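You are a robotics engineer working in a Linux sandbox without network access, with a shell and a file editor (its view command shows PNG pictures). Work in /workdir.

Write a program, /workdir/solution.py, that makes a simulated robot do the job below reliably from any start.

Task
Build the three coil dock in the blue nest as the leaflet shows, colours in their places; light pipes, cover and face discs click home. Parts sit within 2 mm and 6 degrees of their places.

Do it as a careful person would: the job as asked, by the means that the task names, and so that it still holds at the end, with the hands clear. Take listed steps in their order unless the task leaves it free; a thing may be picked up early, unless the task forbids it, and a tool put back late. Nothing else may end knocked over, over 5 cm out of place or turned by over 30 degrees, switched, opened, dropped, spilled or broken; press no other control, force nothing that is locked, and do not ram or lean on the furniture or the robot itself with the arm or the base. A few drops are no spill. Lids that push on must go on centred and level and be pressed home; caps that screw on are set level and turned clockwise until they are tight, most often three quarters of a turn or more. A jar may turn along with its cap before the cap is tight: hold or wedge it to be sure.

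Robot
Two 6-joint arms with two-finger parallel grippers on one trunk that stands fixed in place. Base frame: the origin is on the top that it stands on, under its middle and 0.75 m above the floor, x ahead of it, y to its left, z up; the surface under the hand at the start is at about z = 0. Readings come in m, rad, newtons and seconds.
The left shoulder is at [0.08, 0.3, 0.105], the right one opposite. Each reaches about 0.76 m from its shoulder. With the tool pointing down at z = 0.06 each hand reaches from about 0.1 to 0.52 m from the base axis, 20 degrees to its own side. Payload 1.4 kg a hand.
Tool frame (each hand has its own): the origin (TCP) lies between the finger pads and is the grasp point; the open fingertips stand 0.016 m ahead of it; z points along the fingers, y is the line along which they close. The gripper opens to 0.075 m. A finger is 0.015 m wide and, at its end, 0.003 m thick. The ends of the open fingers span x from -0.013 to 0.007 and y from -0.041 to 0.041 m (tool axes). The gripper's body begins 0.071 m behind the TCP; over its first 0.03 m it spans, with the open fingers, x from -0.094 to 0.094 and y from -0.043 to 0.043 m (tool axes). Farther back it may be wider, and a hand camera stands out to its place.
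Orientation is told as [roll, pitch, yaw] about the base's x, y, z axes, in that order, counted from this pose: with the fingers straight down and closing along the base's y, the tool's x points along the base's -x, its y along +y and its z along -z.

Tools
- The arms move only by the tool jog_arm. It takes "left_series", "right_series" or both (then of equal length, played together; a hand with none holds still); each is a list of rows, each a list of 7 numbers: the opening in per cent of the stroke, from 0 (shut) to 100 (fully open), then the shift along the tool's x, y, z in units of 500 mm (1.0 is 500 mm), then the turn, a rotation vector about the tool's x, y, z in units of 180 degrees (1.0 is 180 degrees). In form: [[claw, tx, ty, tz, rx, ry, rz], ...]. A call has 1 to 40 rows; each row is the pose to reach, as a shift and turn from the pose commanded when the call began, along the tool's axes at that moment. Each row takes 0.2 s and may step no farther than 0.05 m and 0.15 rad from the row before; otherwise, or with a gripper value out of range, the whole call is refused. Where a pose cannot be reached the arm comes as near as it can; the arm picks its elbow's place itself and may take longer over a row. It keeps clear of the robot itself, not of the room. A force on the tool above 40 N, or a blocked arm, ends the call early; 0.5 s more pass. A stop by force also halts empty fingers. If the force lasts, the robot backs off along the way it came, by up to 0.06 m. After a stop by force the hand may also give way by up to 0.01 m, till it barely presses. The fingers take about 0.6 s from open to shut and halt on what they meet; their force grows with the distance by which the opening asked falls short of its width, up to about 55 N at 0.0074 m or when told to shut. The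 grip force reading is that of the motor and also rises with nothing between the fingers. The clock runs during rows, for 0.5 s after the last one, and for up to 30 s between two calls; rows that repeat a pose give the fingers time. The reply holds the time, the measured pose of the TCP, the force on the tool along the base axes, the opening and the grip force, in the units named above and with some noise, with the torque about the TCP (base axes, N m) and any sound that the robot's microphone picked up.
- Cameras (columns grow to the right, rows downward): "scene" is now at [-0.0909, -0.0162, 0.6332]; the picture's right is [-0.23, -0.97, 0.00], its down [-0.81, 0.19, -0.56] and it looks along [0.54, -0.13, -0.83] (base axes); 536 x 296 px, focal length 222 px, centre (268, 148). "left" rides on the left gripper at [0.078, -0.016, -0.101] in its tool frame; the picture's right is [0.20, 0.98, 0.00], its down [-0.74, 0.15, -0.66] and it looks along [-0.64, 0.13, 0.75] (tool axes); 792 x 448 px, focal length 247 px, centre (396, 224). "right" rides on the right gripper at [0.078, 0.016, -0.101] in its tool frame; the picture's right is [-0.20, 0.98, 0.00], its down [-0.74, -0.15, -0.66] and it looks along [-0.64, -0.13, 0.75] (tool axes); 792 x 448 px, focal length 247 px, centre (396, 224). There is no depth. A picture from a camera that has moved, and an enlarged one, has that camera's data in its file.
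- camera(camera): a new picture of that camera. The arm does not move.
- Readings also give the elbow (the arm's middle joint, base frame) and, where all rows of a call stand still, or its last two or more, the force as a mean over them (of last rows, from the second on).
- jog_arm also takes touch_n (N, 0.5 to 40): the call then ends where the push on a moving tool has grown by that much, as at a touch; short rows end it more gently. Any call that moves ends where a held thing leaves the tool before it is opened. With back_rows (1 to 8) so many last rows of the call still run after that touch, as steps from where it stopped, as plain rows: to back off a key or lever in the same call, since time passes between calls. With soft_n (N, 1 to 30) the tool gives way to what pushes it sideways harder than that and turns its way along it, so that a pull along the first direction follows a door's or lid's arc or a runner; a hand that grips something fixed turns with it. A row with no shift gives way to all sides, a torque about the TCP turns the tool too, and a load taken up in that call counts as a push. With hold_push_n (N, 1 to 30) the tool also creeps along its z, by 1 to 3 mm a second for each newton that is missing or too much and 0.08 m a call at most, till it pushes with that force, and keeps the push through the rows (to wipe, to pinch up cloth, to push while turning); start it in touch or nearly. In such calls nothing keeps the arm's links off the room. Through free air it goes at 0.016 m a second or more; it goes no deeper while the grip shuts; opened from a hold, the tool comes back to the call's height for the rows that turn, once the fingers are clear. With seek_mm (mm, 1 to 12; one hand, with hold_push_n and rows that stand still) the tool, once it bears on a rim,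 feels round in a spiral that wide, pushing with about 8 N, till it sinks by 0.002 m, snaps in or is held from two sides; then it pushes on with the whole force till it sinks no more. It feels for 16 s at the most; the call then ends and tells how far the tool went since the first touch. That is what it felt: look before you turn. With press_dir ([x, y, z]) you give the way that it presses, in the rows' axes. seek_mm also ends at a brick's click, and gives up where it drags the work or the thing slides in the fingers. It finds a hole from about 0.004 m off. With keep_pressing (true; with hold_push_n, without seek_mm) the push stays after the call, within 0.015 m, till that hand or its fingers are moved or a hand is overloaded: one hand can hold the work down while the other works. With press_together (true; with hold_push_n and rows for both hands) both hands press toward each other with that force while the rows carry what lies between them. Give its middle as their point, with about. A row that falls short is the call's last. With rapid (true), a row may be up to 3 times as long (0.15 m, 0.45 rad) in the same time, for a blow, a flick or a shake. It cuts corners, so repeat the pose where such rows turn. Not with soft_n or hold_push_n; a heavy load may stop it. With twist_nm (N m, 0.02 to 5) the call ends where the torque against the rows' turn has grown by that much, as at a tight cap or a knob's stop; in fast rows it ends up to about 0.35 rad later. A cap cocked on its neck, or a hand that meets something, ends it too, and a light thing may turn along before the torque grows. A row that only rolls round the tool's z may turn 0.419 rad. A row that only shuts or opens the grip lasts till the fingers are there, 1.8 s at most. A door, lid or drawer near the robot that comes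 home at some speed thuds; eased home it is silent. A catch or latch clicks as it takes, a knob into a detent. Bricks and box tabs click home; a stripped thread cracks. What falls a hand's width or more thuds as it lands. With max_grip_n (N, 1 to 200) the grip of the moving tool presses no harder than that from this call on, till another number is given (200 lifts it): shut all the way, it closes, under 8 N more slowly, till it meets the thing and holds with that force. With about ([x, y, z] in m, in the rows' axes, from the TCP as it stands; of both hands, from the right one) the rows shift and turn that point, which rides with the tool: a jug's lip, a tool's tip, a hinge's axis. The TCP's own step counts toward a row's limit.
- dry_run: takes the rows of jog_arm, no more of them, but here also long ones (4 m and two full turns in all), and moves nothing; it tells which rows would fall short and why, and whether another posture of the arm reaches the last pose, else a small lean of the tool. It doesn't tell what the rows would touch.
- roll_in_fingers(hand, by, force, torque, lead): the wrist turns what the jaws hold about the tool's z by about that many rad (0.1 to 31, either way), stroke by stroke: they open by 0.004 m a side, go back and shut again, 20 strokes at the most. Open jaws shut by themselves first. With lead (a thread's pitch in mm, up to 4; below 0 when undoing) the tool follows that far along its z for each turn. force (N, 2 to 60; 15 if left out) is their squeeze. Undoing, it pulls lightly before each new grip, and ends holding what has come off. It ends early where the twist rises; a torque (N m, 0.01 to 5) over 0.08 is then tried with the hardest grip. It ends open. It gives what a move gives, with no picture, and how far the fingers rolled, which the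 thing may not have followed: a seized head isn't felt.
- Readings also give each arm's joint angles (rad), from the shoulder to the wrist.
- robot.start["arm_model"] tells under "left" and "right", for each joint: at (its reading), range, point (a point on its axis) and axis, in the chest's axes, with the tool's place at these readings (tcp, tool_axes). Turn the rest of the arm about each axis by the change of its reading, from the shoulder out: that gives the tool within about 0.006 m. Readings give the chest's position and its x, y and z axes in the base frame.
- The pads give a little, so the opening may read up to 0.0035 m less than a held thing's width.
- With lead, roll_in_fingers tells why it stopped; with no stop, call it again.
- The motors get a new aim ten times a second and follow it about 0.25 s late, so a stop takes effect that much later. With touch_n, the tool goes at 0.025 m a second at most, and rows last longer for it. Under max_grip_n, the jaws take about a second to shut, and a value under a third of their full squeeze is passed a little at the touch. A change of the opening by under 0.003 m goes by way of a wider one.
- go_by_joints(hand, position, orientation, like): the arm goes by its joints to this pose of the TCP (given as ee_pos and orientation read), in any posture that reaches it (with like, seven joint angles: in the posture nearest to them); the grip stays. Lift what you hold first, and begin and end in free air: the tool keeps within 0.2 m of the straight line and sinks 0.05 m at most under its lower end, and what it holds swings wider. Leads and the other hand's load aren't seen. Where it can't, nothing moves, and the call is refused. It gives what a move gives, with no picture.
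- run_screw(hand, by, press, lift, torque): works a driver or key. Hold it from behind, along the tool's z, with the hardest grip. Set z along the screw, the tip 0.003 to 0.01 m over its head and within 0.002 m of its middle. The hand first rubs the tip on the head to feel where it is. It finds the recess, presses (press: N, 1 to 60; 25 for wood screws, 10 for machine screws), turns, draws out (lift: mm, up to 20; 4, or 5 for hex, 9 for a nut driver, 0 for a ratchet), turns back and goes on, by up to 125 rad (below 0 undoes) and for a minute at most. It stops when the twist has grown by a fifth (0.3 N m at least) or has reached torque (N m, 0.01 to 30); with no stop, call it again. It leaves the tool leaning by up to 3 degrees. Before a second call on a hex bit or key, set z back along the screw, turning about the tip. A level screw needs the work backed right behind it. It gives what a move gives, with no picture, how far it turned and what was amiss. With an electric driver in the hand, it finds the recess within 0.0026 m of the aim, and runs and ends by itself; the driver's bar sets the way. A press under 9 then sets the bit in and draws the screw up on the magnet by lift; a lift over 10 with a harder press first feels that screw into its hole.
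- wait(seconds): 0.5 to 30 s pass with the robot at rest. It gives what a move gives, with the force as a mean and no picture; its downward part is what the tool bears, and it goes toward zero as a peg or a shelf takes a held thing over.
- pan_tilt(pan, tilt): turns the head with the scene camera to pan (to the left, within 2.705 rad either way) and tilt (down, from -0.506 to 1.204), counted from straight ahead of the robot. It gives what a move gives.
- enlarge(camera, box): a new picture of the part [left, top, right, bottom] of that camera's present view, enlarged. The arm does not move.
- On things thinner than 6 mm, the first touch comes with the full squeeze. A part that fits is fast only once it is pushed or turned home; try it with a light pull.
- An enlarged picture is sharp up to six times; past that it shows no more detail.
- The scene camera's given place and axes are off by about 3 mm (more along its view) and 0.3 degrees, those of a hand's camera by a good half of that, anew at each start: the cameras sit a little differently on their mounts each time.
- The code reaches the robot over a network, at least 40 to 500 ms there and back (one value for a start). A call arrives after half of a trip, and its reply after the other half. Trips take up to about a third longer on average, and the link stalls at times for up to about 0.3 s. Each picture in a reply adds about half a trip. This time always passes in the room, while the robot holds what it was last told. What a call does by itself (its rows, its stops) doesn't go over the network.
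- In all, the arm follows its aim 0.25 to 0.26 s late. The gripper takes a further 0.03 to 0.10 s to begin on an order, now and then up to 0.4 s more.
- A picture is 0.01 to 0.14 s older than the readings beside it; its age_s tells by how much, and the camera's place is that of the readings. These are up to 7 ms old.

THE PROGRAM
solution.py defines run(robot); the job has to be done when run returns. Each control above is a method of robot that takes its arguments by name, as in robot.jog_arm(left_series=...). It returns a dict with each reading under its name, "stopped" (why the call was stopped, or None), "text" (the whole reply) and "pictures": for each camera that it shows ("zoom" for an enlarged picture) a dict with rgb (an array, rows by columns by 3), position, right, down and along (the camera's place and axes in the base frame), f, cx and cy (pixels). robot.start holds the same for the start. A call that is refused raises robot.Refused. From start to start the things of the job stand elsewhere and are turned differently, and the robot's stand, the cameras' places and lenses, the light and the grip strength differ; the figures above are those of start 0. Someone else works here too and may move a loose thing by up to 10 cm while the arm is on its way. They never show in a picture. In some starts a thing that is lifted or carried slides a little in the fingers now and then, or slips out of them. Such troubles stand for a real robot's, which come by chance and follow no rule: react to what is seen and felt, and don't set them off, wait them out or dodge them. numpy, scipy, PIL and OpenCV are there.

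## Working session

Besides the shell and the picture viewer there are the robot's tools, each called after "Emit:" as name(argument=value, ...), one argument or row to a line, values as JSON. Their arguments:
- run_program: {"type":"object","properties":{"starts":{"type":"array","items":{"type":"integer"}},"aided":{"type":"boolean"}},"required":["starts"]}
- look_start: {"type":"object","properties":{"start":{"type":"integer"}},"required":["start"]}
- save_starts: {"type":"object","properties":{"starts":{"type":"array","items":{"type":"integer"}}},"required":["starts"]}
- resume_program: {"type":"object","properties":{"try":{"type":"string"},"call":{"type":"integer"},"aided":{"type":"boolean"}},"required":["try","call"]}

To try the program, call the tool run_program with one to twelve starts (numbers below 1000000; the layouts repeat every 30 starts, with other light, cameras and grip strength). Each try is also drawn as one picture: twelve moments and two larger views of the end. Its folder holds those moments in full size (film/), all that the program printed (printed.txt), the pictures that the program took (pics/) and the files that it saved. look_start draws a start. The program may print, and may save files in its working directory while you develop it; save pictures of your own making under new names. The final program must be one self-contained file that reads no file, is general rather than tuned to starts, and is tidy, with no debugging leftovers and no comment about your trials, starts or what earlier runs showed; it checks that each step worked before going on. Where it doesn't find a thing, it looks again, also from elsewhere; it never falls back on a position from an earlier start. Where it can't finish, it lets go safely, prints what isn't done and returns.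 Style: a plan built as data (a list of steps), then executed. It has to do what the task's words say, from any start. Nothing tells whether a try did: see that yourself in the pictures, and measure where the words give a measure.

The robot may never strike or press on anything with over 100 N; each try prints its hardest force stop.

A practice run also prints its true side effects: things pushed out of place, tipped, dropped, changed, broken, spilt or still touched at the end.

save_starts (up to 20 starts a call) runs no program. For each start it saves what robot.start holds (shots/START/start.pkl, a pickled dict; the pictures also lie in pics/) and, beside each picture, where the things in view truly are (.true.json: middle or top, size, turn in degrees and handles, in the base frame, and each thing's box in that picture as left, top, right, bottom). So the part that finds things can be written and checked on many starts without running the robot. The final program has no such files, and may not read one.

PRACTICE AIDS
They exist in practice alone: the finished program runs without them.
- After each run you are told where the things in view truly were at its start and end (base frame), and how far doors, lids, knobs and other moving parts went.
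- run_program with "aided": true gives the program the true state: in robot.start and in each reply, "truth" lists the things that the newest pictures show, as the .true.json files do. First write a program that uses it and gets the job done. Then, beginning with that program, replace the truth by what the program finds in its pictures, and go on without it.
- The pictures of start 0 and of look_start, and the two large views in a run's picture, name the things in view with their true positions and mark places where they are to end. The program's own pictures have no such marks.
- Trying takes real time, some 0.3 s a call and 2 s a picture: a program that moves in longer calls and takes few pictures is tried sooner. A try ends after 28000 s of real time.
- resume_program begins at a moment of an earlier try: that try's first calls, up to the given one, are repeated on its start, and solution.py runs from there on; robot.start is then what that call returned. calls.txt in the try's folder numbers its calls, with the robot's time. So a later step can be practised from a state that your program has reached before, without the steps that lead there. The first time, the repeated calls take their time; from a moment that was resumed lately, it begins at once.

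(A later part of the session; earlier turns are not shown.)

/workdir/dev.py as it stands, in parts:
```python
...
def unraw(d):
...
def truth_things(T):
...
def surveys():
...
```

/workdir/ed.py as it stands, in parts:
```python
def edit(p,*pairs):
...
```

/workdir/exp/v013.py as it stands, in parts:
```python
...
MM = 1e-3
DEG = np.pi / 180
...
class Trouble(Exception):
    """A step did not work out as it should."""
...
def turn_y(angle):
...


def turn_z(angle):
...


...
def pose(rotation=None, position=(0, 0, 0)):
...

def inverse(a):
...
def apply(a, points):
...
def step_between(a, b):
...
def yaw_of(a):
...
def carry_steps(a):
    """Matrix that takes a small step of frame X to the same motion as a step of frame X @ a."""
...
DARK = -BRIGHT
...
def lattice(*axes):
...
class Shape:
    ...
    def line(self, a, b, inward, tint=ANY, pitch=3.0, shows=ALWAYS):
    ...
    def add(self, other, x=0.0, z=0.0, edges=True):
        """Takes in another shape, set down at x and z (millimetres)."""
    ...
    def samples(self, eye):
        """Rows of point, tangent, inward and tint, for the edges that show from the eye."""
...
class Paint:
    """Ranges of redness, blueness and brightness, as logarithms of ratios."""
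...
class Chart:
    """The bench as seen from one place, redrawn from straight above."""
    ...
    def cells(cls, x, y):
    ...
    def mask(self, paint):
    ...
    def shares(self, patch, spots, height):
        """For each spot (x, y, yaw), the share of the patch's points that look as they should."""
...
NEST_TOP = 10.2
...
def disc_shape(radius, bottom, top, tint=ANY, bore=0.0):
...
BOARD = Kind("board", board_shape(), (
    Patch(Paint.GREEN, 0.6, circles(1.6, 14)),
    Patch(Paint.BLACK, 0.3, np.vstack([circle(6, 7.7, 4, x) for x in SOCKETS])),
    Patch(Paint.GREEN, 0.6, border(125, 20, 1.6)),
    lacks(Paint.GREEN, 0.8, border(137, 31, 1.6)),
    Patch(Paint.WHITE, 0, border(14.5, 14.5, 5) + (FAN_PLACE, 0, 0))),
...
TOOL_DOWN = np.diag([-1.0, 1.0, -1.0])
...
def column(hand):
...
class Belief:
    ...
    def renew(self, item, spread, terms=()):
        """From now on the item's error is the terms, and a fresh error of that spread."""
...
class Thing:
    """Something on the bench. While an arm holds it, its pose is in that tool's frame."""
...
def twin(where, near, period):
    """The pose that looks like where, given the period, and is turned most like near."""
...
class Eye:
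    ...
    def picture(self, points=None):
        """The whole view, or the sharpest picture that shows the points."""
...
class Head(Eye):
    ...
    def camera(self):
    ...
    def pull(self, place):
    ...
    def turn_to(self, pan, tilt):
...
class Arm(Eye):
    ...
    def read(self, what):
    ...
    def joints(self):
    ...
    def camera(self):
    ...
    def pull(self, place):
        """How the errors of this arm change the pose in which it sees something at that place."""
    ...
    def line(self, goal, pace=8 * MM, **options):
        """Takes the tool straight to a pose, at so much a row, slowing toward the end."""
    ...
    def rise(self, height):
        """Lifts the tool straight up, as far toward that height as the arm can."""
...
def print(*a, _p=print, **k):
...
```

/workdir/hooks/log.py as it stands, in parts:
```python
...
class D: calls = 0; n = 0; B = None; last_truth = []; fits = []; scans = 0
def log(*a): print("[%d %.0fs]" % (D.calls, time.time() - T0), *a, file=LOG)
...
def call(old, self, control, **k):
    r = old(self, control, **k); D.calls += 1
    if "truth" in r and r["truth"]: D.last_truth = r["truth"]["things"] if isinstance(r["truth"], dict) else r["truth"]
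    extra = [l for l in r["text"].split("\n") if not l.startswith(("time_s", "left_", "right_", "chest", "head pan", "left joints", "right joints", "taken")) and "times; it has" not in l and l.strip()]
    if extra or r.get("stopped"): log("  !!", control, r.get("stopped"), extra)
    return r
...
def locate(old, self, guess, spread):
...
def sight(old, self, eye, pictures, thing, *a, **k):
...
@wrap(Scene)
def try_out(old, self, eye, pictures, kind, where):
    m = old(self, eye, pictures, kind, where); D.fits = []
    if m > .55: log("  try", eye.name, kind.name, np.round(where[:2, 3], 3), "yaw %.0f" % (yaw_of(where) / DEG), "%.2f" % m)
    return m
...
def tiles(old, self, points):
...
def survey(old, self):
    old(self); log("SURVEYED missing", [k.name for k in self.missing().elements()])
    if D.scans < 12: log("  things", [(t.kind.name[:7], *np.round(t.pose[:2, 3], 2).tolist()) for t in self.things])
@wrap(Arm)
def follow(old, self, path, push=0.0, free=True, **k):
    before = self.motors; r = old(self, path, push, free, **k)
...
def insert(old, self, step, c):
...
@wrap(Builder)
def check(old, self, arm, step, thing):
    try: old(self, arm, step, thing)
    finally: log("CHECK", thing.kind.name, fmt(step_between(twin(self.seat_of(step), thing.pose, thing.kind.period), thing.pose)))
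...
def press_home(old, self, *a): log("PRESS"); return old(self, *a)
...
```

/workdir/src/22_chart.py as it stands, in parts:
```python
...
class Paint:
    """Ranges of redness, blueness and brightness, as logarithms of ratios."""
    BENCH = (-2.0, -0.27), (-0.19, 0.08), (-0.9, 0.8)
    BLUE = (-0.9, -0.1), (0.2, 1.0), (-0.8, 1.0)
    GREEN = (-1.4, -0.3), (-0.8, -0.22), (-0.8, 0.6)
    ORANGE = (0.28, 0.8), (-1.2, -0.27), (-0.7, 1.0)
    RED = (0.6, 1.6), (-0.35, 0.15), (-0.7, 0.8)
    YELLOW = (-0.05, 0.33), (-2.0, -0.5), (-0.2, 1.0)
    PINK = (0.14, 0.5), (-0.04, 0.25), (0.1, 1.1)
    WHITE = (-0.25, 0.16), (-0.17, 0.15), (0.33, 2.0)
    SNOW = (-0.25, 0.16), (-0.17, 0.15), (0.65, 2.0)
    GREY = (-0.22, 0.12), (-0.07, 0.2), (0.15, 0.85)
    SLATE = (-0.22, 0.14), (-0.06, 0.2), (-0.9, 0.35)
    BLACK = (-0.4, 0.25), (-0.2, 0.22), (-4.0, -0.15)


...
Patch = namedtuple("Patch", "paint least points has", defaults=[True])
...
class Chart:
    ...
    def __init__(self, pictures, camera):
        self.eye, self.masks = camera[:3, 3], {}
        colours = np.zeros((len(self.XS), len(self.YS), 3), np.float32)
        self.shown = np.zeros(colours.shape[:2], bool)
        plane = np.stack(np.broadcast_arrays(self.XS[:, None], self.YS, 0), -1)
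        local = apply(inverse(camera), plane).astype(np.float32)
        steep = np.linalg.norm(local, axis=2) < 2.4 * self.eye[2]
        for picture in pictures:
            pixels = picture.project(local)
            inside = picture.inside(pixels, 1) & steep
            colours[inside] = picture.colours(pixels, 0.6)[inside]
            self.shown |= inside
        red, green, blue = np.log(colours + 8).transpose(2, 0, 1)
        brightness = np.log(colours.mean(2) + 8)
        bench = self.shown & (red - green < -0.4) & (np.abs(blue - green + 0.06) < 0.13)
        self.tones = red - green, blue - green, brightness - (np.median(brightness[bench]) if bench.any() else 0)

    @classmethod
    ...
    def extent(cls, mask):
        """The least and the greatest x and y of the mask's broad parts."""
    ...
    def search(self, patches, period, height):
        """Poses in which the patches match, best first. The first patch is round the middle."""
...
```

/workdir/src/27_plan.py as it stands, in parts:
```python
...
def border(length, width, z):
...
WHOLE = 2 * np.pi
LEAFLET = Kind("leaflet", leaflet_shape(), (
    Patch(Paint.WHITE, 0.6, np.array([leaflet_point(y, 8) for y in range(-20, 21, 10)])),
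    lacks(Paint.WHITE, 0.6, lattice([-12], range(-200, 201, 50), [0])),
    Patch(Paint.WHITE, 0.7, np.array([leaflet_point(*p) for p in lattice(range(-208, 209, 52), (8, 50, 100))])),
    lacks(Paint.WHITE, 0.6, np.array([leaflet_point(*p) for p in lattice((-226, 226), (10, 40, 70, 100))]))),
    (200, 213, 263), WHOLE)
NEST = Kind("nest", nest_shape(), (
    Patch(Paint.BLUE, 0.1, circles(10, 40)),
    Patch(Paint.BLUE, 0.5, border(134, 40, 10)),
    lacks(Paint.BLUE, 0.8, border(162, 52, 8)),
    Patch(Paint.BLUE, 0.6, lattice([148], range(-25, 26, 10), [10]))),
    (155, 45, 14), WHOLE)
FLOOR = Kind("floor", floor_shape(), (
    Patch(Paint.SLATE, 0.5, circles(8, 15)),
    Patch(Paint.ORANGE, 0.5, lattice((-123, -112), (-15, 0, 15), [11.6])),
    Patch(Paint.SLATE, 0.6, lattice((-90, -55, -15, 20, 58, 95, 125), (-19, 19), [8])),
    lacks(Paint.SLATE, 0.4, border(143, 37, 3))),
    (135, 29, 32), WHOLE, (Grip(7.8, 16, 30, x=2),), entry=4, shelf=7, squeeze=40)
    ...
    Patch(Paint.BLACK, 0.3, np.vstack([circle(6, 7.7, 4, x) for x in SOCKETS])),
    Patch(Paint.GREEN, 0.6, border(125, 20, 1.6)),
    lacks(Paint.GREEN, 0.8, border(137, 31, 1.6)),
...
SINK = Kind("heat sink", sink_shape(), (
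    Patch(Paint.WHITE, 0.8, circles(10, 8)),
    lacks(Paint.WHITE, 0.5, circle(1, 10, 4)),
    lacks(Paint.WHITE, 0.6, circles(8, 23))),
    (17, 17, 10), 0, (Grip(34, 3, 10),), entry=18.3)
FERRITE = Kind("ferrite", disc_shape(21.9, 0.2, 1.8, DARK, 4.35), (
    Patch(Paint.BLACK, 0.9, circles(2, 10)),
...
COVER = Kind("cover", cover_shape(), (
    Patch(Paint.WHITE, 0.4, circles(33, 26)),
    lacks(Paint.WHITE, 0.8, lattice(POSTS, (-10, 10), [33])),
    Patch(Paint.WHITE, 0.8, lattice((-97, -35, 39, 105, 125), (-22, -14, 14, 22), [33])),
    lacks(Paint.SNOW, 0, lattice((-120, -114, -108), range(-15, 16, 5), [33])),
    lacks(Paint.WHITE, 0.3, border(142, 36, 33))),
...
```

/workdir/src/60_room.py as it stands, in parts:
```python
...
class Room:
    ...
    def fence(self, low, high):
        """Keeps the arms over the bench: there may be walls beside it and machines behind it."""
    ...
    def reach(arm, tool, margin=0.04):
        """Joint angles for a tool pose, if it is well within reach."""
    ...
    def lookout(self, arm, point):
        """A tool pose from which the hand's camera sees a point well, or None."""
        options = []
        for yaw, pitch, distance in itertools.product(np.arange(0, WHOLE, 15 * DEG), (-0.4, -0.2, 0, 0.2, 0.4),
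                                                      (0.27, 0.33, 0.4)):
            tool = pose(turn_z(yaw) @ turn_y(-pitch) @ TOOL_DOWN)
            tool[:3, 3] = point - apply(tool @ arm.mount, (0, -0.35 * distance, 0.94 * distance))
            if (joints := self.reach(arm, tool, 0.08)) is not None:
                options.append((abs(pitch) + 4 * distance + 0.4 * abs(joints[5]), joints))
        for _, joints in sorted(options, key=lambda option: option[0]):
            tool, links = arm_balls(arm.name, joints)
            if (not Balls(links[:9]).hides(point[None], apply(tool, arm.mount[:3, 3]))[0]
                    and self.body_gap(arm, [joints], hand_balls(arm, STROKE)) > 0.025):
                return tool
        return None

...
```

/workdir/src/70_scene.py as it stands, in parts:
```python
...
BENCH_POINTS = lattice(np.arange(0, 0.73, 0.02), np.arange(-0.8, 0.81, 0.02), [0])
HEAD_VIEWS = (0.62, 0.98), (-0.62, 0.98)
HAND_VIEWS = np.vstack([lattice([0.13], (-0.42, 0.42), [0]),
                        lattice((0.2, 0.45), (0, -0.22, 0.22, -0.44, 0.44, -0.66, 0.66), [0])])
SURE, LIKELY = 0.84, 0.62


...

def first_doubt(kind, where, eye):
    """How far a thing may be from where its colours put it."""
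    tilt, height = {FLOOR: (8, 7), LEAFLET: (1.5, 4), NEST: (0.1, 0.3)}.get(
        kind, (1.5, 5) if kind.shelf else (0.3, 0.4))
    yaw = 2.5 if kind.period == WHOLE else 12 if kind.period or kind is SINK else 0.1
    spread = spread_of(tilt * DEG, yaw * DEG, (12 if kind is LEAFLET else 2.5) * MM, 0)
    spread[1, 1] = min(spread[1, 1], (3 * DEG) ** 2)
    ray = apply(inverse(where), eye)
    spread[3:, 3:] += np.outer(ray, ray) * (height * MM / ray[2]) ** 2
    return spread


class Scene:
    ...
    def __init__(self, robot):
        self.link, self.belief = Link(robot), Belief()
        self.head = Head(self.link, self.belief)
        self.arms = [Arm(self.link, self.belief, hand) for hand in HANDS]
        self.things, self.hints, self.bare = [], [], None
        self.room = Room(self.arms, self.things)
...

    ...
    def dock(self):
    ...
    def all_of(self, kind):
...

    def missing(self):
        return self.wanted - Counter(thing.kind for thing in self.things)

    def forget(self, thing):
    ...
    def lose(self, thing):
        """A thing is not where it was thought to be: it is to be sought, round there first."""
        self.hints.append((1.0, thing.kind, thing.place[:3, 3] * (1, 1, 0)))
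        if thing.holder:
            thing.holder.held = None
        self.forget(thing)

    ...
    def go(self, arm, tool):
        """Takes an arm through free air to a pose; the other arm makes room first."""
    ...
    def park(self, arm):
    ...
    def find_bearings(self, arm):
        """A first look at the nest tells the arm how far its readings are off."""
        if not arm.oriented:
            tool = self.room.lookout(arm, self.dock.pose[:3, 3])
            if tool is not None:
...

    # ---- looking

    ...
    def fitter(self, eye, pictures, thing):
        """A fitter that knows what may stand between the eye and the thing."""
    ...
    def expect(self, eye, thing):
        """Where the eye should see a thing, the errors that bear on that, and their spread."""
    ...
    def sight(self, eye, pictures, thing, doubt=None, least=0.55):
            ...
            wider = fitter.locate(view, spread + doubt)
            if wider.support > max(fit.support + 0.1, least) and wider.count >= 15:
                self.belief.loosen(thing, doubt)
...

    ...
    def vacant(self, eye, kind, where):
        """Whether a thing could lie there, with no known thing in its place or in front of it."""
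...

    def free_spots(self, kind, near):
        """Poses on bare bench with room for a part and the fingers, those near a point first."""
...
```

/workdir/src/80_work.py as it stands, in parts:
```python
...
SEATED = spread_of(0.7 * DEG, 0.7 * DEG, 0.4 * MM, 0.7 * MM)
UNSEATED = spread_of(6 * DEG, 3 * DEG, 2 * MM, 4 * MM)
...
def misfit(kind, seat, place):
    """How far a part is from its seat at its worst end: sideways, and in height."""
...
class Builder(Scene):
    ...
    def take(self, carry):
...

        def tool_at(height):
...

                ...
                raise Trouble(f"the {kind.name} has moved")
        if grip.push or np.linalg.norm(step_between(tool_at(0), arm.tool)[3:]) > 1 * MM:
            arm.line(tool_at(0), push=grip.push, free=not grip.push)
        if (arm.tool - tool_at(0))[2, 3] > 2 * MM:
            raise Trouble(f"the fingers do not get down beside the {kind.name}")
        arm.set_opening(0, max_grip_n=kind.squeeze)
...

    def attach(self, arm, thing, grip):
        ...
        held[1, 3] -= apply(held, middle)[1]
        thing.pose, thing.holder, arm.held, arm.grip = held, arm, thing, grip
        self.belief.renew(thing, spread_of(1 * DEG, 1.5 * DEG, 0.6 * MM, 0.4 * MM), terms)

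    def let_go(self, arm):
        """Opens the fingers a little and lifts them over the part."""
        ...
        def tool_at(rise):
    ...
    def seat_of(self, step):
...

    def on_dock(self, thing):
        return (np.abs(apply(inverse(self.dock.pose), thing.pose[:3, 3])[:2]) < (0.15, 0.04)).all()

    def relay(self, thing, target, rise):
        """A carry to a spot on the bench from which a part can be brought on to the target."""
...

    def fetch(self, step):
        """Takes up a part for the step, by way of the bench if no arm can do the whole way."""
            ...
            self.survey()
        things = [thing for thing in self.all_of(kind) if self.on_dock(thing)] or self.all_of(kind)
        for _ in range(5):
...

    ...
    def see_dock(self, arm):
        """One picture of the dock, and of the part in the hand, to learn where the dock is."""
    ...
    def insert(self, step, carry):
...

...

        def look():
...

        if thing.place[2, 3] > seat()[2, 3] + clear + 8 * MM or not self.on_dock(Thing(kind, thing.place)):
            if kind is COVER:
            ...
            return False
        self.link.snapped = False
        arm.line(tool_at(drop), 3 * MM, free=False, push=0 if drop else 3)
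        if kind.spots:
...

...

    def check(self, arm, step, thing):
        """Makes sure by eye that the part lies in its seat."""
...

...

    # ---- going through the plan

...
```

```bash
cd /workdir && cat > /tmp/g.py <<'E'
exec(open('/workdir/dev.py').read())
for name,S in surveys():
    T=[w for k,w,_ in truth_things(S['truth']) if k is BOARD]
    if not T: continue
    T=T[0]; v=S['views'][0]; pics=[unraw(t) for t in v['tiles']]; ch=Chart(pics,pics[0].pose)
    P=apply(T,lattice(range(-95,125,4),range(-18,19,4),[1.6])*MM); P=ch.eye+(P-ch.eye)*ch.eye[2]/(ch.eye[2]-P[:,2:]); c=Chart.cells(P[:,0],P[:,1])
    b=ch.mask(Paint.BENCH); w=ch.mask(Paint.WHITE)
    print(name[-2:],'bench r %.2f b'%np.median(ch.tones[0][b]),np.percentile(ch.tones[1][b],[2,50,98]).round(2),'white %.2f %.2f'%(np.median(ch.tones[0][w]),np.median(ch.tones[1][w])),'board r',np.percentile(ch.tones[0][c],[25,50,75]).round(2),'b',np.percentile(ch.tones[1][c],[25,50,75]).round(2),[round(float(ch.shares(p,np.array([[T[0,3],T[1,3],yaw_of(T)]]),.014)[0]),2) for p in BOARD.looks])
E
python /tmp/g.py
```

```text
14 bench r -0.72 b [-0.1  -0.08 -0.06] white 0.02 -0.03 board r [-0.75 -0.65 -0.55] b [-0.44 -0.39 -0.34] [1.0, 0.5, 0.59, 1.0, 0.25]
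20 bench r -0.72 b [-0.11 -0.08 -0.06] white 0.02 -0.03 board r [-0.76 -0.69 -0.59] b [-0.45 -0.41 -0.37] [1.0, 0.5, 0.5, 1.0, 0.03]
25 bench r -0.83 b [-0.07 -0.05 -0.01] white -0.03 0.00 board r [-0.8  -0.71 -0.63] b [-0.4  -0.35 -0.31] [1.0, 0.67, 0.94, 1.0, 0.75]
30 bench r -0.92 b [-0.05 -0.02  0.01] white -0.08 0.01 board r [-0.9  -0.85 -0.78] b [-0.38 -0.36 -0.33] [1.0, 0.25, 0.78, 1.0, 0.03]
31 bench r -0.83 b [-0.08 -0.05 -0.02] white -0.03 -0.02 board r [-0.78 -0.69 -0.54] b [-0.4  -0.36 -0.28] [1.0, 1.0, 0.72, 1.0, 0.44]
32 bench r -0.91 b [-0.05 -0.02  0.01] white -0.07 0.01 board r [-0.86 -0.75 -0.55] b [-0.37 -0.32 -0.18] [0.7, 0.25, 0.53, 0.78, 0.34]
34 bench r -0.80 b [-0.09 -0.06 -0.03] white -0.03 -0.03 board r [-0.68 -0.55 -0.39] b [-0.37 -0.31 -0.23] [1.0, 0.5, 0.66, 1.0, 0.56]
35 bench r -0.79 b [-0.1  -0.08 -0.05] white 0.00 -0.04 board r [-0.8  -0.76 -0.71] b [-0.44 -0.42 -0.39] [1.0, 0.5, 0.78, 1.0, 0.56]
36 bench r -0.79 b [-0.08 -0.06 -0.03] white -0.02 -0.02 board r [-0.69 -0.57 -0.4 ] b [-0.37 -0.31 -0.23] [1.0, 0.25, 0.41, 1.0, 0.5]
37 bench r -0.76 b [-0.12 -0.09 -0.06] white 0.02 -0.05 board r [-0.62 -0.46 -0.32] b [-0.39 -0.31 -0.22] [1.0, 0.25, 0.41, 0.81, 0.06]
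38 bench r -0.80 b [-0.11 -0.08 -0.05] white 0.01 -0.04 board r [-0.8  -0.73 -0.66] b [-0.45 -0.41 -0.38] [1.0, 0.58, 0.91, 1.0, 0.0]
39 bench r -0.83 b [-0.07 -0.05 -0.02] white -0.06 -0.01 board r [-0.68 -0.53 -0.39] b [-0.34 -0.27 -0.2 ] [1.0, 0.42, 0.59, 1.0, 0.25]
40 bench r -0.82 b [-0.09 -0.06 -0.03] white -0.01 -0.03 board r [-0.83 -0.79 -0.71] b [-0.43 -0.41 -0.38] [1.0, 1.0, 0.94, 1.0, 1.0]
41 bench r -0.81 b [-0.09 -0.06 -0.03] white -0.01 -0.03 board r [-0.8  -0.74 -0.65] b [-0.42 -0.39 -0.35] [1.0, 0.75, 0.72, 1.0, 0.03]
```

```bash
cd /workdir && python - <<'E'
from ed import edit
edit('src/22_chart.py',
('BENCH = (-2.0, -0.27), (-0.19, 0.08), (-0.9, 0.8)','BENCH = (-2.0, -0.27), (-0.14, 0.04), (-0.9, 0.8)'),
('GREEN = (-1.4, -0.3), (-0.8, -0.22), (-0.8, 0.6)','GREEN = (-1.4, -0.17), (-0.8, -0.15), (-0.9, 0.7)'),
('''        self.tones = red - green, blue - green, brightness - (np.median(brightness[bench]) if bench.any() else 0)
''','''        cast, light = (np.median(tone[bench]) if bench.any() else 0 for tone in (blue - green + 0.06, brightness))
        self.tones = red - green, blue - green - cast, brightness - light
'''),
('"""Ranges of redness, blueness and brightness, as logarithms of ratios."""','"""Ranges of redness, blueness and brightness: logarithms of ratios, evened out by the bench."""'))
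edit('src/27_plan.py',
('Patch(Paint.GREEN, 0.6, border(125, 20, 1.6))','Patch(Paint.GREEN, 0.55, border(122, 18, 1.6))'),
('disc_shape(21.9, 0.2, 1.8, DARK, 4.35)','disc_shape(21.9, 0.2, 1.8, bore=4.35)'))
edit('src/60_room.py',
(('        options = []\n        for yaw, pitch, distance','        for _, joints in sorted(options'),'''        options = []
        for yaw, pitch, distance, aside in itertools.product(np.arange(0, WHOLE, 15 * DEG), np.arange(-0.4, 0.7, 0.2),
                                                             (0.27, 0.33, 0.4), (0, -0.6, 0.6)):
            tool = pose(turn_z(yaw) @ turn_y(-pitch) @ TOOL_DOWN)
            ray = np.array([aside, -0.37, 1])
            tool[:3, 3] = point - apply(tool @ arm.mount, distance * ray / np.linalg.norm(ray))
            if (joints := self.reach(arm, tool, 0.08)) is not None:
                options.append((abs(pitch) + 4 * distance + abs(aside) + 0.4 * abs(joints[5]), joints))
'''))
edit('src/70_scene.py',
('SURE, LIKELY = 0.84, 0.62\n','SURE, FAIR, LIKELY = 0.84, 0.76, 0.62\nDOCK_HEIGHTS = 12, 24, 36\n'),
(('def first_doubt','    yaw = 2.5'),'''def first_doubt(kind, where, eye, astray):
    """How far a thing may be from where its colours put it; one that is astray may lean on others."""
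    tilt, height = {FLOOR: (8, 7), LEAFLET: (1.5, 4), NEST: (0.1, 0.3)}.get(
        kind, (4, 4) if astray else (1.5, 5) if kind.shelf else (0.3, 0.4))
'''),
('    spread[1, 1] = min(spread[1, 1], (3 * DEG) ** 2)\n','    spread[1, 1] = min(spread[1, 1], (3 * DEG) ** 2) if kind.size[0] > 100 else spread[1, 1]\n'),
('self.things, self.hints, self.bare = [], [], None','self.things, self.hints, self.bare, self.astray = [], [], None, set()'),
('''        if thing.holder:
            thing.holder.held = None''','''        self.astray.add(thing.kind)
        if thing.holder:
            thing.holder.held = None'''),
('''    def missing(self):''','''    def on_dock(self, place):
        return (np.abs(apply(inverse(self.dock.pose), place[:3, 3])[:2]) < (0.15, 0.045)).all()

    def missing(self):'''),
(('            tool = self.room.lookout(arm, self.dock.pose','    # ---- looking'),'''            points = apply(self.dock.pose, lattice((0, -0.08, 0.08), [0], [0]))
            tool = next((tool for point in points if (tool := self.room.lookout(arm, point)) is not None), None)
            if tool is not None:
                self.go(arm, tool)
            if tool is None or not self.sight(arm, [arm.picture()], self.dock):
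                raise Trouble(f"the {arm.name} hand does not see the nest")
            arm.oriented = True

    def watch(self, point):
        """Takes the nearer hand that can do so to where it sees a point. Gives that arm, or None."""
        for arm in sorted(self.arms, key=lambda arm: np.linalg.norm(column(arm.name) - point)):
            if (tool := self.room.lookout(arm, point)) is not None:
                self.find_bearings(arm)
                self.go(arm, tool)
                return arm
        return None

'''),
('if wider.support > max(fit.support + 0.1, least) and wider.count >= 15:','if wider.support > max(fit.support + 0.1, 0.72) and wider.count >= 15:'),
(('    def try_out','    def free_spots'),'''    def places(self, eye, chart, kind):
        """Where the colours suggest a thing; one that is astray may also lie on the bench or the dock."""
        heights = {kind.shelf} | ({0, *DOCK_HEIGHTS} if kind in self.astray else set())
        for height in heights:
            places = (where for where in chart.search(kind.looks, kind.period, height * MM)
                      if self.vacant(eye, kind, where) and (height not in DOCK_HEIGHTS or self.on_dock(where)))
            yield from itertools.islice(places, 3 if kind.size[0] > 100 else 8)

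    def try_out(self, eye, pictures, kind, where):
        """How well the outline of a thing of that kind fits near there, and how much of it shows."""
        thing = Thing(kind, where)
        self.belief.renew(thing, first_doubt(kind, where, eye.camera[:3, 3], kind in self.astray))
        view, _, spread = self.expect(eye, thing)
        self.belief.forget(thing)
        fit = self.fitter(eye, pictures, thing).locate(view, spread)
        shown = fit.count / len(kind.shape.samples(inverse(fit.pose)[:3, 3]))
        return fit.support - (0.2 if kind is LEAFLET else 0.4) * max(0.0, 0.85 - shown)

    def admit(self, eye, pictures, kind, where):
        thing = Thing(kind, where)
        slide = np.diag([0, 0, 1, 1, 1, 0]) @ -eye.pull(where)
        self.belief.renew(thing, first_doubt(kind, where, eye.camera[:3, 3], kind in self.astray), [(eye, slide)])
        self.things.append(thing)
        if not self.sight(eye, pictures, thing):
            self.forget(thing)

    def scan(self, eye, points):
        """Looks round the points for missing things, big ones first.

        What the head sees doubtfully, or at an unknown height, becomes a hint for the hands.
        """
        pictures = eye.tiles(points)
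        if self.all_of(NEST):
            self.sight(eye, pictures, self.dock, least=0.7)
        chart = Chart(pictures, eye.camera)
        for kinds in ([NEST, LEAFLET], [FLOOR, BOARD, COVER], [k for k in self.wanted if k.size[0] < 100]):
            trials = [(self.try_out(eye, pictures, kind, where), kind, where)
                      for kind in filter(self.missing().get, kinds) for where in self.places(eye, chart, kind)]
            for merit, kind, where in sorted(trials, key=lambda trial: -trial[0]):
                if merit > LIKELY and self.missing()[kind] and self.vacant(eye, kind, where):
                    if eye is self.head and kind.grips and (merit < SURE or kind in self.astray):
                        self.hints.append((merit, kind, where[:3, 3]))
                    elif merit > FAIR or not kind.grips:
                        self.admit(eye, pictures, kind, where)
        return chart

    def follow_hints(self, hints):
        visited = []
        for _, kind, point in hints:
            wanted = self.missing()[kind] if kind else self.missing()
            if wanted and all(np.linalg.norm(point - other) > 0.06 for other in visited):
                visited.append(point)
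                if arm := self.watch(point):
                    self.scan(arm, BENCH_POINTS[np.linalg.norm(BENCH_POINTS - point, axis=1) < 0.19])

    def survey(self):
        """Seeks what is missing: round where it was lost, with the head, and with the hands again."""
        hints, self.hints = self.hints[::-1], []
        self.follow_hints(hints)
        if not self.missing():
            return
        for arm in self.arms:
            self.park(arm)
        self.bare, nudge = False, np.random.default_rng(self.link.calls).uniform(-0.04, 0.04, 2)
        for view in HEAD_VIEWS:
            self.head.turn_to(*(view + nudge))
            self.bare = self.bare | self.scan(self.head, BENCH_POINTS).mask(Paint.BENCH)
        if not (self.all_of(NEST) and self.all_of(LEAFLET)):
            raise Trouble("the nest and its leaflet are not found")
        if len(self.room.fixtures) == 1:
            self.room.fence(*Chart.extent(self.bare))
        hints, self.hints = sorted(self.hints, key=lambda hint: -hint[0]), []
        self.follow_hints(hints + [(0, None, point) for point in HAND_VIEWS])

'''))
edit('src/80_work.py',
('''        if grip.push or np.linalg.norm(step_between(tool_at(0), arm.tool)[3:]) > 1 * MM:
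            arm.line(tool_at(0), push=grip.push, free=not grip.push)
        if (arm.tool - tool_at(0))[2, 3] > 2 * MM:
''','''        for tolerance in (1 * MM, 1.5 * MM, 1.5 * MM):
            if np.linalg.norm((arm.tool - tool_at(0))[:3, 3]) > tolerance and not grip.push:
                arm.line(tool_at(0))
        if grip.push:
            arm.line(tool_at(0), free=False, push=grip.push)
        if (arm.tool - tool_at(0))[2, 3] > 2.5 * MM:
'''),
('''        thing.pose, thing.holder, arm.held, arm.grip = held, arm, thing, grip
''','''        thing.pose, thing.holder, arm.held, arm.grip, self.link.snapped = held, arm, thing, grip, False
'''),
('        self.link.snapped = False\n        arm.line(tool_at(drop)','        arm.line(tool_at(drop)'),
(('    def on_dock','    def relay'),''),
('if self.on_dock(thing)] or','if self.on_dock(thing.pose)] or'),
('not self.on_dock(Thing(kind, thing.place))','not self.on_dock(thing.place)'),
(('    def check(self','    # ---- going through'),'''    def check(self, arm, step, thing, least=0.55):
        """Makes sure by eye that the part lies in its seat. Gives how high it stands."""
        kind = thing.kind
        thing.pose = twin(self.seat_of(step), thing.pose, kind.period)
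        self.belief.renew(thing, SEATED, [(self.dock, carry_steps(inverse(self.dock.pose) @ thing.pose))])
        self.see_dock(arm)
        if not self.look(arm, thing, 5 * MM, UNSEATED, least):
            self.lose(thing)
            raise Trouble(f"the {kind.name} is not seen in its place")
        aside, high = misfit(kind, self.seat_of(step), thing.pose)
        if not self.link.snapped and (aside > 2 * MM or high > (6 if kind.spots else 3) * MM):
            raise Trouble(f"the {kind.name} does not sit right")
        return high

    def review(self, step):
        """After trouble at the dock: an arm and the part, if a fresh look finds it in its seat after all."""
        kind, seat = step.kind, self.seat_of(step)
        things = [thing for thing in self.all_of(kind) if misfit(kind, seat, thing.pose)[0] < 0.02]
        lost = any(k is kind and np.linalg.norm(point - seat[:3, 3]) < 0.08 for _, k, point in self.hints)
        if not (things or lost) or not (arm := self.watch(seat[:3, 3])):
            return None
        if not things:
            things = [Thing(kind, seat)]
            self.things += things
        try:
            self.check(arm, step, things[0], FAIR)
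        except Trouble:
            return None
        return arm, things[0]

    def place(self, step):
        carry = self.fetch(step)
        if not any(self.insert(step, carry) for _ in range(4)):
            raise Trouble(f"the {step.kind.name} does not go in")
        self.let_go(carry.arm)
        self.check(carry.arm, step, carry.thing)
        return carry.arm, carry.thing

    def fit(self, step):
        """Does one step of the plan. The part then counts as a piece of the dock."""
        kind = step.kind
        arm, thing = self.review(step) or self.place(step)
        if kind.spots and not self.link.snapped:
            self.press_home(arm, step, thing)
            if self.check(arm, step, thing) > 1.2 * MM and not self.link.snapped:
                raise Trouble(f"the {kind.name} has not clicked home")
        self.forget(thing)
        self.wanted[kind] -= 1
        self.link.snapped = False
        self.dock.shape.add(thing.shape, step.x, NEST_TOP + step.z, edges=kind is not SINK)
        arm.rise(max(0, self.dock.shape.bounds[1, 2] + 0.025 - arm.tool[2, 3]))

'''))
edit('hooks/log.py',
('''def check(old, self, arm, step, thing):
    try: old(self, arm, step, thing)''','''def check(old, self, arm, step, thing, *a):
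    try: return old(self, arm, step, thing, *a)'''),
('''    old(self); log("SURVEYED missing", [k.name for k in self.missing().elements()])
''','''    old(self); log("SURVEYED missing", [k.name for k in self.missing().elements()])
    D.vain = getattr(D, "vain", 0) + bool(self.missing())
    if D.vain > 1 or (self.missing() and self.astray): raise SystemError("search in vain")
'''),
('''    if "truth" in r and''','''    if D.calls > 1000: raise SystemError("too long")
    if "truth" in r and'''))
E
sed -i "s/B.head.tiles=lambda p:pics; /B.head.tiles=lambda p:pics; B.blinds=lambda e:[]; /" /tmp/s2.py; python /tmp/s2.py 36 37 39 35 41; ./build.sh log
cat > sum.py <<'E'
import sys,glob,re
# sum.py run [starts]: troubles and oddities per try
for f in sorted(glob.glob('/workdir/runs/%s_start*/log.txt'%sys.argv[1]),key=lambda f:int(f.split('start')[1].split('/')[0])):
    s=f.split('start')[1].split('/')[0]
    if len(sys.argv)>2 and s not in sys.argv[2:]: continue
    print('==',s); last=''
    for l in open(f):
        l=re.sub(r'^\[(\d+) \d+s\] *',r'\1 ',l.strip())
        if ' TAKE ' in l: last=l
        if re.search(r"PRINT|PRESS|SETDOWN|INSERT .* False|SURVEYED missing \['|Error|END",l) or ('!!' in l and "['heard: snap']" not in l): print('  ',l[:150])
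E
```

```text
35 17s miss [] unk [] err 3.1 5.8 hints []
36 18s miss ['cover'] unk [] err 3.1 4.4 hints [(0.63, 'cover', [0.46, 0.5])]
37 15s miss [] unk [('cover', [0.44, 0.52])] err 3.9 12.9 hints []
39 19s miss ['light pipe'] unk [] err 1.0 4.0 hints [(0.78, 'light pipe', [0.36, 0.45]), (0.78, 'light pipe', [0.33, 0.08]), (0.72, 'light pipe', [0.2, 0.45]), (0.71, 'light pipe', [0.26, 0.38]), (0.69, 'light pipe', [0.33, 0.37]), (0.66, 'light pipe', [0.36, 0.63]), (0.7, 'light pipe', [0.33, 0.08]), (0.66, 'light pipe', [0.2, -0.16]), (0.64, 'light pipe', [0.26, 0.37])]
41 17s miss [] unk [] err 2.0 5.3 hints []
2190 solution.py
```

Emit:
run_program(
  starts=[91,93,94,95,96,97,98,99,100,101,102,103],
)

```text
start 91: the simulator could not run this start; take another

start 93: the program ran to its end; ended at 2025 s after 789 calls; force stops 0; side effects: none; picture: runs/014_start93/film.png
truly, at the start (base frame, m): dock floor middle [0.225, 0.195, 0.026], turned 87.0 degrees; green circuit board middle [0.307, 0.457, 0.018], turned -89.0 degrees; small fan middle [0.417, -0.328, 0.007], turned 52.0 degrees; finned heat sink middle [0.415, 0.104, 0.005], turned 119.0 degrees; ferrite disc middle [0.237, -0.105, 0.016], turned -90.0 degrees; blue rimmed coil middle [0.313, -0.18, 0.017], turned -90.0 degrees; finned heat sink middle [0.069, -0.103, 0.005], turned 4.0 degrees; ferrite disc middle [0.237, -0.18, 0.016], turned -90.0 degrees; yellow rimmed coil middle [0.313, -0.255, 0.017], turned -90.0 degrees; finned heat sink middle [0.478, -0.363, 0.005], turned -1.0 degrees; ferrite disc middle [0.237, -0.255, 0.016], turned -90.0 degrees; red rimmed coil middle [0.313, -0.105, 0.017], turned -90.0 degrees; light pipe middle [0.412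, -0.067, 0.012], turned -4.0 degrees; light pipe middle [0.416, 0.325, 0.012], turned -171.0 degrees; light pipe middle [0.404, 0.16, 0.012], turned 4.0 degrees; white dock cover middle [0.526, 0.517, 0.017], turned -103.0 degrees
truly, at the end (base frame, m): dock floor middle [0.3, 0.13, 0.026], turned -90.0 degrees; green circuit board middle [0.301, 0.131, 0.026], turned -90.0 degrees; ferrite disc middle [0.301, 0.202, 0.035], turned 151.0 degrees; blue rimmed coil middle [0.301, 0.202, 0.038], turned 109.0 degrees; ferrite disc middle [0.301, 0.128, 0.035], turned -179.0 degrees; yellow rimmed coil middle [0.301, 0.128, 0.038], turned 73.0 degrees; ferrite disc middle [0.301, 0.054, 0.035], turned 48.0 degrees; red rimmed coil middle [0.301, 0.054, 0.038], turned 30.0 degrees; light pipe middle [0.301, 0.018, 0.036], turned 176.0 degrees; light pipe middle [0.301, 0.166, 0.036], turned 161.0 degrees; light pipe middle [0.301, 0.092, 0.036], turned -26.0 degrees; white dock cover middle [0.3, 0.13, 0.031], turned -90.0 degrees; black face disc middle [0.3, 0.202, 0.048], turned -95.0 degrees; grey face disc middle [0.3, 0.128, 0.048], turned 147.0 degrees; pink face disc middle [0.3, 0.054, 0.048], turned -137.0 degrees
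The dock is built.

start 94: the program did not end by itself; ended at 33 s after 20 calls; force stops 0; side effects: none; picture: runs/014_start94/film.png
truly, at the start (base frame, m): dock floor middle [0.155, 0.459, 0.025], turned 177.0 degrees; green circuit board middle [0.335, 0.555, 0.018], turned -90.0 degrees; small fan middle [0.432, -0.134, 0.007], turned -80.0 degrees; finned heat sink middle [0.427, 0.043, 0.005], turned 161.0 degrees; ferrite disc middle [0.237, -0.005, 0.016], turned -90.0 degrees; blue rimmed coil middle [0.313, -0.08, 0.017], turned -90.0 degrees; finned heat sink middle [0.461, -0.027, 0.005], turned -107.0 degrees; ferrite disc middle [0.237, -0.08, 0.016], turned -91.0 degrees; yellow rimmed coil middle [0.313, -0.155, 0.017], turned -90.0 degrees; finned heat sink middle [0.421, -0.234, 0.005], turned 81.0 degrees; ferrite disc middle [0.237, -0.155, 0.016], turned -90.0 degrees; red rimmed coil middle [0.313, -0.005, 0.017], turned -90.0 degrees; light pipe middle [0.437, 0.243, 0.012], turned 27.0 degrees; light pipe middle [0.288, 0.393, 0.012], turned -35.0 degrees; light pipe middle [0.478, 0.182, 0.012], turned 97.0 degrees; white dock cover middle [0.433, 0.551, 0.017], turned -94.0 degrees
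truly, at the end (base frame, m): dock floor middle [0.155, 0.459, 0.025], turned 177.0 degrees; green circuit board middle [0.335, 0.555, 0.018], turned -90.0 degrees; small fan middle [0.432, -0.134, 0.007], turned -80.0 degrees; finned heat sink middle [0.427, 0.043, 0.005], turned 161.0 degrees; ferrite disc middle [0.237, -0.005, 0.016], turned -90.0 degrees; blue rimmed coil middle [0.313, -0.08, 0.017], turned -90.0 degrees; finned heat sink middle [0.461, -0.027, 0.005], turned -107.0 degrees; ferrite disc middle [0.237, -0.08, 0.016], turned -91.0 degrees; yellow rimmed coil middle [0.313, -0.155, 0.017], turned -90.0 degrees; finned heat sink middle [0.421, -0.234, 0.005], turned 81.0 degrees; ferrite disc middle [0.237, -0.155, 0.016], turned -90.0 degrees; red rimmed coil middle [0.313, -0.005, 0.017], turned -90.0 degrees; light pipe middle [0.437, 0.243, 0.012], turned 27.0 degrees; light pipe middle [0.288, 0.393, 0.012], turned -35.0 degrees; light pipe middle [0.478, 0.182, 0.012], turned 97.0 degrees; white dock cover middle [0.433, 0.551, 0.017], turned -94.0 degrees

start 95: the program did not end by itself; ended at 27 s after 20 calls; force stops 0; side effects: none; picture: runs/014_start95/film.png
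truly, at the start (base frame, m): dock floor middle [0.268, 0.015, 0.029], turned -77.0 degrees; green circuit board middle [0.335, 0.305, 0.018], turned -90.0 degrees; small fan middle [0.583, -0.339, 0.007], turned -19.0 degrees; finned heat sink middle [0.449, -0.143, 0.005], turned 4.0 degrees; ferrite disc middle [0.237, -0.255, 0.016], turned -90.0 degrees; blue rimmed coil middle [0.313, -0.33, 0.017], turned -90.0 degrees; finned heat sink middle [0.159, -0.474, 0.005], turned 110.0 degrees; ferrite disc middle [0.237, -0.33, 0.016], turned -90.0 degrees; yellow rimmed coil middle [0.313, -0.405, 0.017], turned -90.0 degrees; finned heat sink middle [0.377, -0.517, 0.005], turned -119.0 degrees; red rimmed coil middle [0.313, -0.255, 0.017], turned -90.0 degrees; light pipe middle [0.397, 0.049, 0.012], turned -31.0 degrees; light pipe middle [0.424, 0.107, 0.012], turned -158.0 degrees; white dock cover middle [0.468, 0.319, 0.017], turned -95.0 degrees; black face disc middle [0.131, -0.231, 0.005], turned -93.0 degrees; grey face disc middle [0.466, -0.309, 0.005], turned 11.0 degrees
truly, at the end (base frame, m): dock floor middle [0.268, 0.015, 0.029], turned -77.0 degrees; green circuit board middle [0.335, 0.305, 0.018], turned -90.0 degrees; small fan middle [0.583, -0.339, 0.007], turned -19.0 degrees; finned heat sink middle [0.449, -0.143, 0.005], turned 4.0 degrees; ferrite disc middle [0.237, -0.255, 0.016], turned -90.0 degrees; blue rimmed coil middle [0.313, -0.33, 0.017], turned -90.0 degrees; ferrite disc middle [0.237, -0.33, 0.016], turned -90.0 degrees; yellow rimmed coil middle [0.313, -0.405, 0.017], turned -90.0 degrees; finned heat sink middle [0.377, -0.517, 0.005], turned -119.0 degrees; ferrite disc middle [0.237, -0.405, 0.016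], turned -90.0 degrees; red rimmed coil middle [0.313, -0.255, 0.017], turned -90.0 degrees; light pipe middle [0.397, 0.049, 0.012], turned -31.0 degrees; light pipe middle [0.424, 0.107, 0.012], turned -158.0 degrees; white dock cover middle [0.468, 0.319, 0.017], turned -95.0 degrees; black face disc middle [0.131, -0.231, 0.005], turned -93.0 degrees; grey face disc middle [0.466, -0.309, 0.005], turned 11.0 degrees

start 96: the simulator could not run this start; take another

start 97: the simulator could not run this start; take another

start 98: the simulator could not run this start; take another

start 99: the program ran to its end; ended at 729 s after 338 calls; force stops 0; side effects: none; picture: runs/014_start99/film.png
truly, at the start (base frame, m): dock floor middle [0.169, 0.558, 0.024], turned 55.0 degrees; green circuit board middle [0.314, 0.556, 0.018], turned -89.0 degrees; small fan middle [0.171, -0.065, 0.007], turned 3.0 degrees; finned heat sink middle [0.364, -0.239, 0.005], turned 9.0 degrees; ferrite disc middle [0.237, -0.005, 0.016], turned -90.0 degrees; blue rimmed coil middle [0.313, -0.08, 0.017], turned -90.0 degrees; finned heat sink middle [0.203, 0.207, 0.005], turned -94.0 degrees; ferrite disc middle [0.237, -0.08, 0.016], turned -90.0 degrees; yellow rimmed coil middle [0.313, -0.155, 0.017], turned -90.0 degrees; finned heat sink middle [0.092, -0.059, 0.005], turned 44.0 degrees; ferrite disc middle [0.237, -0.155, 0.016], turned -90.0 degrees; red rimmed coil middle [0.313, -0.005, 0.017], turned -90.0 degrees; light pipe middle [0.395, 0.021, 0.012], turned -6.0 degrees; white dock cover middle [0.441, 0.513, 0.017], turned -90.0 degrees; black face disc middle [0.461, 0.004, 0.005], turned -152.0 degrees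; grey face disc middle [0.592, 0.018, 0.005], turned 48.0 degrees
truly, at the end (base frame, m): dock floor middle [0.3, 0.23, 0.026], turned -90.0 degrees; green circuit board middle [0.3, 0.229, 0.026], turned -90.0 degrees; small fan middle [0.3, 0.344, 0.03], turned 90.0 degrees; finned heat sink middle [0.364, -0.239, 0.005], turned 9.0 degrees; ferrite disc middle [0.237, -0.005, 0.016], turned -90.0 degrees; blue rimmed coil middle [0.313, -0.08, 0.017], turned -90.0 degrees; finned heat sink middle [0.203, 0.207, 0.005], turned -94.0 degrees; ferrite disc middle [0.237, -0.08, 0.016], turned -90.0 degrees; yellow rimmed coil middle [0.313, -0.155, 0.017], turned -90.0 degrees; finned heat sink middle [0.092, -0.059, 0.005], turned 44.0 degrees; ferrite disc middle [0.237, -0.155, 0.016], turned -90.0 degrees; red rimmed coil middle [0.313, -0.005, 0.017], turned -90.0 degrees; light pipe middle [0.3, 0.19, 0.036], turned -97.0 degrees; light pipe middle [0.3, 0.264, 0.036], turned 140.0 degrees; light pipe middle [0.133, 0.336, 0.012], turned 10.0 degrees; white dock cover middle [0.441, 0.513, 0.017], turned -90.0 degrees
Trouble: the light pipe is not where it was seen.
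Trouble: the left arm has no free way.
Trouble: the left arm has no free way.
Trouble: the left arm has no free way.
Trouble: the left arm has no free way.
Trouble: the left arm has no free way.
Trouble: the left arm has no free way.
Stopped: gave up after 6 attempts.
Not fitted: light pipe, heat sink, heat sink, heat sink, ferrite, ferrite, ferrite, blue coil, yellow coil, red coil, cover, black face disc, grey face disc, pink face disc.

start 100: the simulator could not run this start; take another

start 101: the program did not end by itself; ended at 33 s after 23 calls; force stops 0; side effects: none; picture: runs/014_start101/film.png
truly, at the start (base frame, m): dock floor middle [0.188, 0.158, 0.024], turned 109.0 degrees; green circuit board middle [0.325, 0.256, 0.018], turned -86.0 degrees; small fan middle [0.199, -0.61, 0.007], turned -57.0 degrees; finned heat sink middle [0.573, -0.341, 0.005], turned -70.0 degrees; ferrite disc middle [0.237, -0.305, 0.016], turned -90.0 degrees; blue rimmed coil middle [0.313, -0.38, 0.017], turned -90.0 degrees; finned heat sink middle [0.38, -0.523, 0.005], turned -172.0 degrees; ferrite disc middle [0.237, -0.38, 0.016], turned -90.0 degrees; yellow rimmed coil middle [0.313, -0.455, 0.017], turned -90.0 degrees; finned heat sink middle [0.317, -0.517, 0.005], turned 140.0 degrees; ferrite disc middle [0.237, -0.455, 0.016], turned -90.0 degrees; red rimmed coil middle [0.313, -0.305, 0.017], turned -90.0 degrees; light pipe middle [0.399, -0.244, 0.012], turned -44.0 degrees; light pipe middle [0.377, -0.145, 0.012], turned 62.0 degrees; light pipe middle [0.458, -0.084, 0.012], turned -180.0 degrees; white dock cover middle [0.565, 0.313, 0.017], turned -115.0 degrees
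truly, at the end (base frame, m): dock floor middle [0.188, 0.158, 0.024], turned 109.0 degrees; green circuit board middle [0.325, 0.256, 0.018], turned -86.0 degrees; finned heat sink middle [0.573, -0.341, 0.005], turned -70.0 degrees; ferrite disc middle [0.237, -0.305, 0.016], turned -90.0 degrees; blue rimmed coil middle [0.313, -0.38, 0.017], turned -90.0 degrees; finned heat sink middle [0.38, -0.523, 0.005], turned -172.0 degrees; ferrite disc middle [0.237, -0.38, 0.016], turned -90.0 degrees; yellow rimmed coil middle [0.313, -0.455, 0.017], turned -90.0 degrees; finned heat sink middle [0.317, -0.517, 0.005], turned 140.0 degrees; ferrite disc middle [0.237, -0.455, 0.016], turned -90.0 degrees; red rimmed coil middle [0.313, -0.305, 0.017], turned -90.0 degrees; white dock cover middle [0.565, 0.313, 0.017], turned -115.0 degrees; black face disc middle [0.523, -0.525, 0.005], turned 137.0 degrees; grey face disc middle [0.117, -0.076, 0.005], turned -146.0 degrees; pink face disc middle [0.448, -0.325, 0.005], turned 52.0 degrees

start 102: the simulator could not run this start; take another

start 103: the program ran to its end; ended at 1204 s after 591 calls; force stops 0; side effects: none; picture: runs/014_start103/film.png
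truly, at the start (base frame, m): dock floor middle [0.261, 0.102, 0.029], turned 90.0 degrees; green circuit board middle [0.335, 0.305, 0.018], turned -90.0 degrees; small fan middle [0.507, -0.301, 0.007], turned -86.0 degrees; finned heat sink middle [0.354, -0.55, 0.005], turned 74.0 degrees; ferrite disc middle [0.237, -0.255, 0.016], turned -90.0 degrees; blue rimmed coil middle [0.313, -0.33, 0.017], turned -90.0 degrees; finned heat sink middle [0.426, -0.449, 0.005], turned 12.0 degrees; ferrite disc middle [0.237, -0.33, 0.016], turned -90.0 degrees; yellow rimmed coil middle [0.313, -0.405, 0.017], turned -90.0 degrees; finned heat sink middle [0.447, -0.251, 0.005], turned 77.0 degrees; red rimmed coil middle [0.313, -0.255, 0.017], turned -90.0 degrees; light pipe middle [0.406, 0.039, 0.012], turned -106.0 degrees; white dock cover middle [0.443, 0.297, 0.017], turned 87.0 degrees; black face disc middle [0.518, -0.445, 0.005], turned 22.0 degrees; grey face disc middle [0.411, -0.045, 0.005], turned -138.0 degrees; pink face disc middle [0.051, -0.099, 0.005], turned 174.0 degrees
truly, at the end (base frame, m): dock floor middle [0.3, -0.02, 0.026], turned -90.0 degrees; green circuit board middle [0.3, -0.02, 0.026], turned -90.0 degrees; ferrite disc middle [0.3, -0.096, 0.035], turned -1.0 degrees; blue rimmed coil middle [0.301, 0.052, 0.038], turned 45.0 degrees; ferrite disc middle [0.3, -0.022, 0.035], turned 14.0 degrees; yellow rimmed coil middle [0.3, -0.022, 0.038], turned -14.0 degrees; ferrite disc middle [0.3, 0.052, 0.035], turned 60.0 degrees; red rimmed coil middle [0.3, -0.096, 0.038], turned -60.0 degrees; light pipe middle [0.3, -0.059, 0.036], turned -136.0 degrees; light pipe middle [0.3, -0.133, 0.036], turned 158.0 degrees;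 light pipe middle [0.3, 0.015, 0.036], turned 54.0 degrees; white dock cover middle [0.3, -0.02, 0.031], turned -90.0 degrees; black face disc middle [0.3, 0.052, 0.048], turned 65.0 degrees; grey face disc middle [0.3, -0.022, 0.048], turned 11.0 degrees; pink face disc middle [0.3, -0.096, 0.048], turned -96.0 degrees
Trouble: the fingers did not close on the black face disc.
The dock is built.
```

```bash
cd /workdir; ls runs | grep 014; for s in 94 95 101 91 96; do echo "== $s"; tail -n 2 runs/014_start$s/printed.txt 2>/dev/null| cut -c1-200; tail -n 2 runs/014_start$s/log.txt 2>/dev/null | cut -c1-160; done; dmesg 2>/dev/null | grep -iE "oom|killed" | tail -4 | cut -c1-220; cat /sys/fs/cgroup/memory.events 2>/dev/null; free -m; ps aux --sort=-rss | head -4 | cut -c1-160
```

```text
014_start100
014_start101
014_start102
014_start103
014_start91
014_start93
014_start94
014_start95
014_start96
014_start97
014_start98
014_start99
== 94
[20 98s]   try scene board [0.34 0.55] yaw -90 0.92
[20 226s]   try scene board [0.33 0.55] yaw 89 0.83
== 95
[20 232s]   try scene board [0.33 0.3 ] yaw -90 0.88
[20 233s]   try scene board [0.33 0.3 ] yaw 91 0.73
== 101
[23 115s]   try scene heat sink [0.36 0.33] yaw 0 0.60
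[23 116s]   try scene heat sink [ 0.39 -0.53] yaw 0 0.95
== 91
[20 605s]   try scene grey face disc [0.47 0.28] yaw 0 0.95
[20 605s]   try scene grey face disc [0.23 0.39] yaw 0 0.82
== 96
[23 604s]   try scene heat sink [0.18 0.21] yaw 0 0.92
[23 608s]   try scene ferrite [ 0.23 -0.16] yaw 0 0.94
               total        used        free      shared  buff/cache   available
Mem:            3984         301        3702          13         209        3683
Swap:              0           0           0
USER       PID %CPU %MEM    VSZ   RSS TTY      STAT START   TIME COMMAND
root         1  0.4  0.3  67476 12868 ?        S<Ll 14:17   1:16 /process_api --firecracker-init --addr 0.0.0.0:2024 --max-ws-buffer-size 32768 --block-local-co
agent    13873  0.0  0.1   7112  4236 ?        R    19:19   0:00 ps aux --sort=-rss
```

```bash
cd /workdir && sed -i 's/^\(for name,S in surveys():\)/import resource\n\1/' /tmp/s2.py && echo "print('peak MB',resource.getrusage(resource.RUSAGE_SELF).ru_maxrss/1024)" >> /tmp/s2.py && python /tmp/s2.py 41; python -c "
import resource
exec(open('/workdir/dev.py').read())
print('base MB',resource.getrusage(resource.RUSAGE_SELF).ru_maxrss/1024)"; python sum.py 014 93 99 103
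```

```text
41 18s miss [] unk [] err 2.0 5.3 hints []
peak MB 722.76953125
base MB 86.8359375
== 93
   168 SURVEYED missing ['grey face disc']
   238 SETDOWN
   628 SETDOWN
   789 PRINT The dock is built.
   789 END cpu 143
== 99
   190 PRINT Trouble: the light pipe is not where it was seen.
   335 PRINT Trouble: the left arm has no free way.
   336 PRINT Trouble: the left arm has no free way.
   337 PRINT Trouble: the left arm has no free way.
   337 PRINT Trouble: the left arm has no free way.
   337 PRINT Trouble: the left arm has no free way.
   337 PRINT Trouble: the left arm has no free way.
   337 PRINT Stopped: gave up after 6 attempts.
   338 PRINT Not fitted: light pipe, heat sink, heat sink, heat sink, ferrite, ferrite, ferrite, blue coil, yellow coil, red coil, cover, black face disc
   338 END cpu 136
== 103
   485 PRINT Trouble: the fingers did not close on the black face disc.
   568 !! jog_arm None ['heard: pop']
   573 PRESS
   578 !! jog_arm None ['heard: snap, pop']
   591 PRINT The dock is built.
   591 END cpu 125
```

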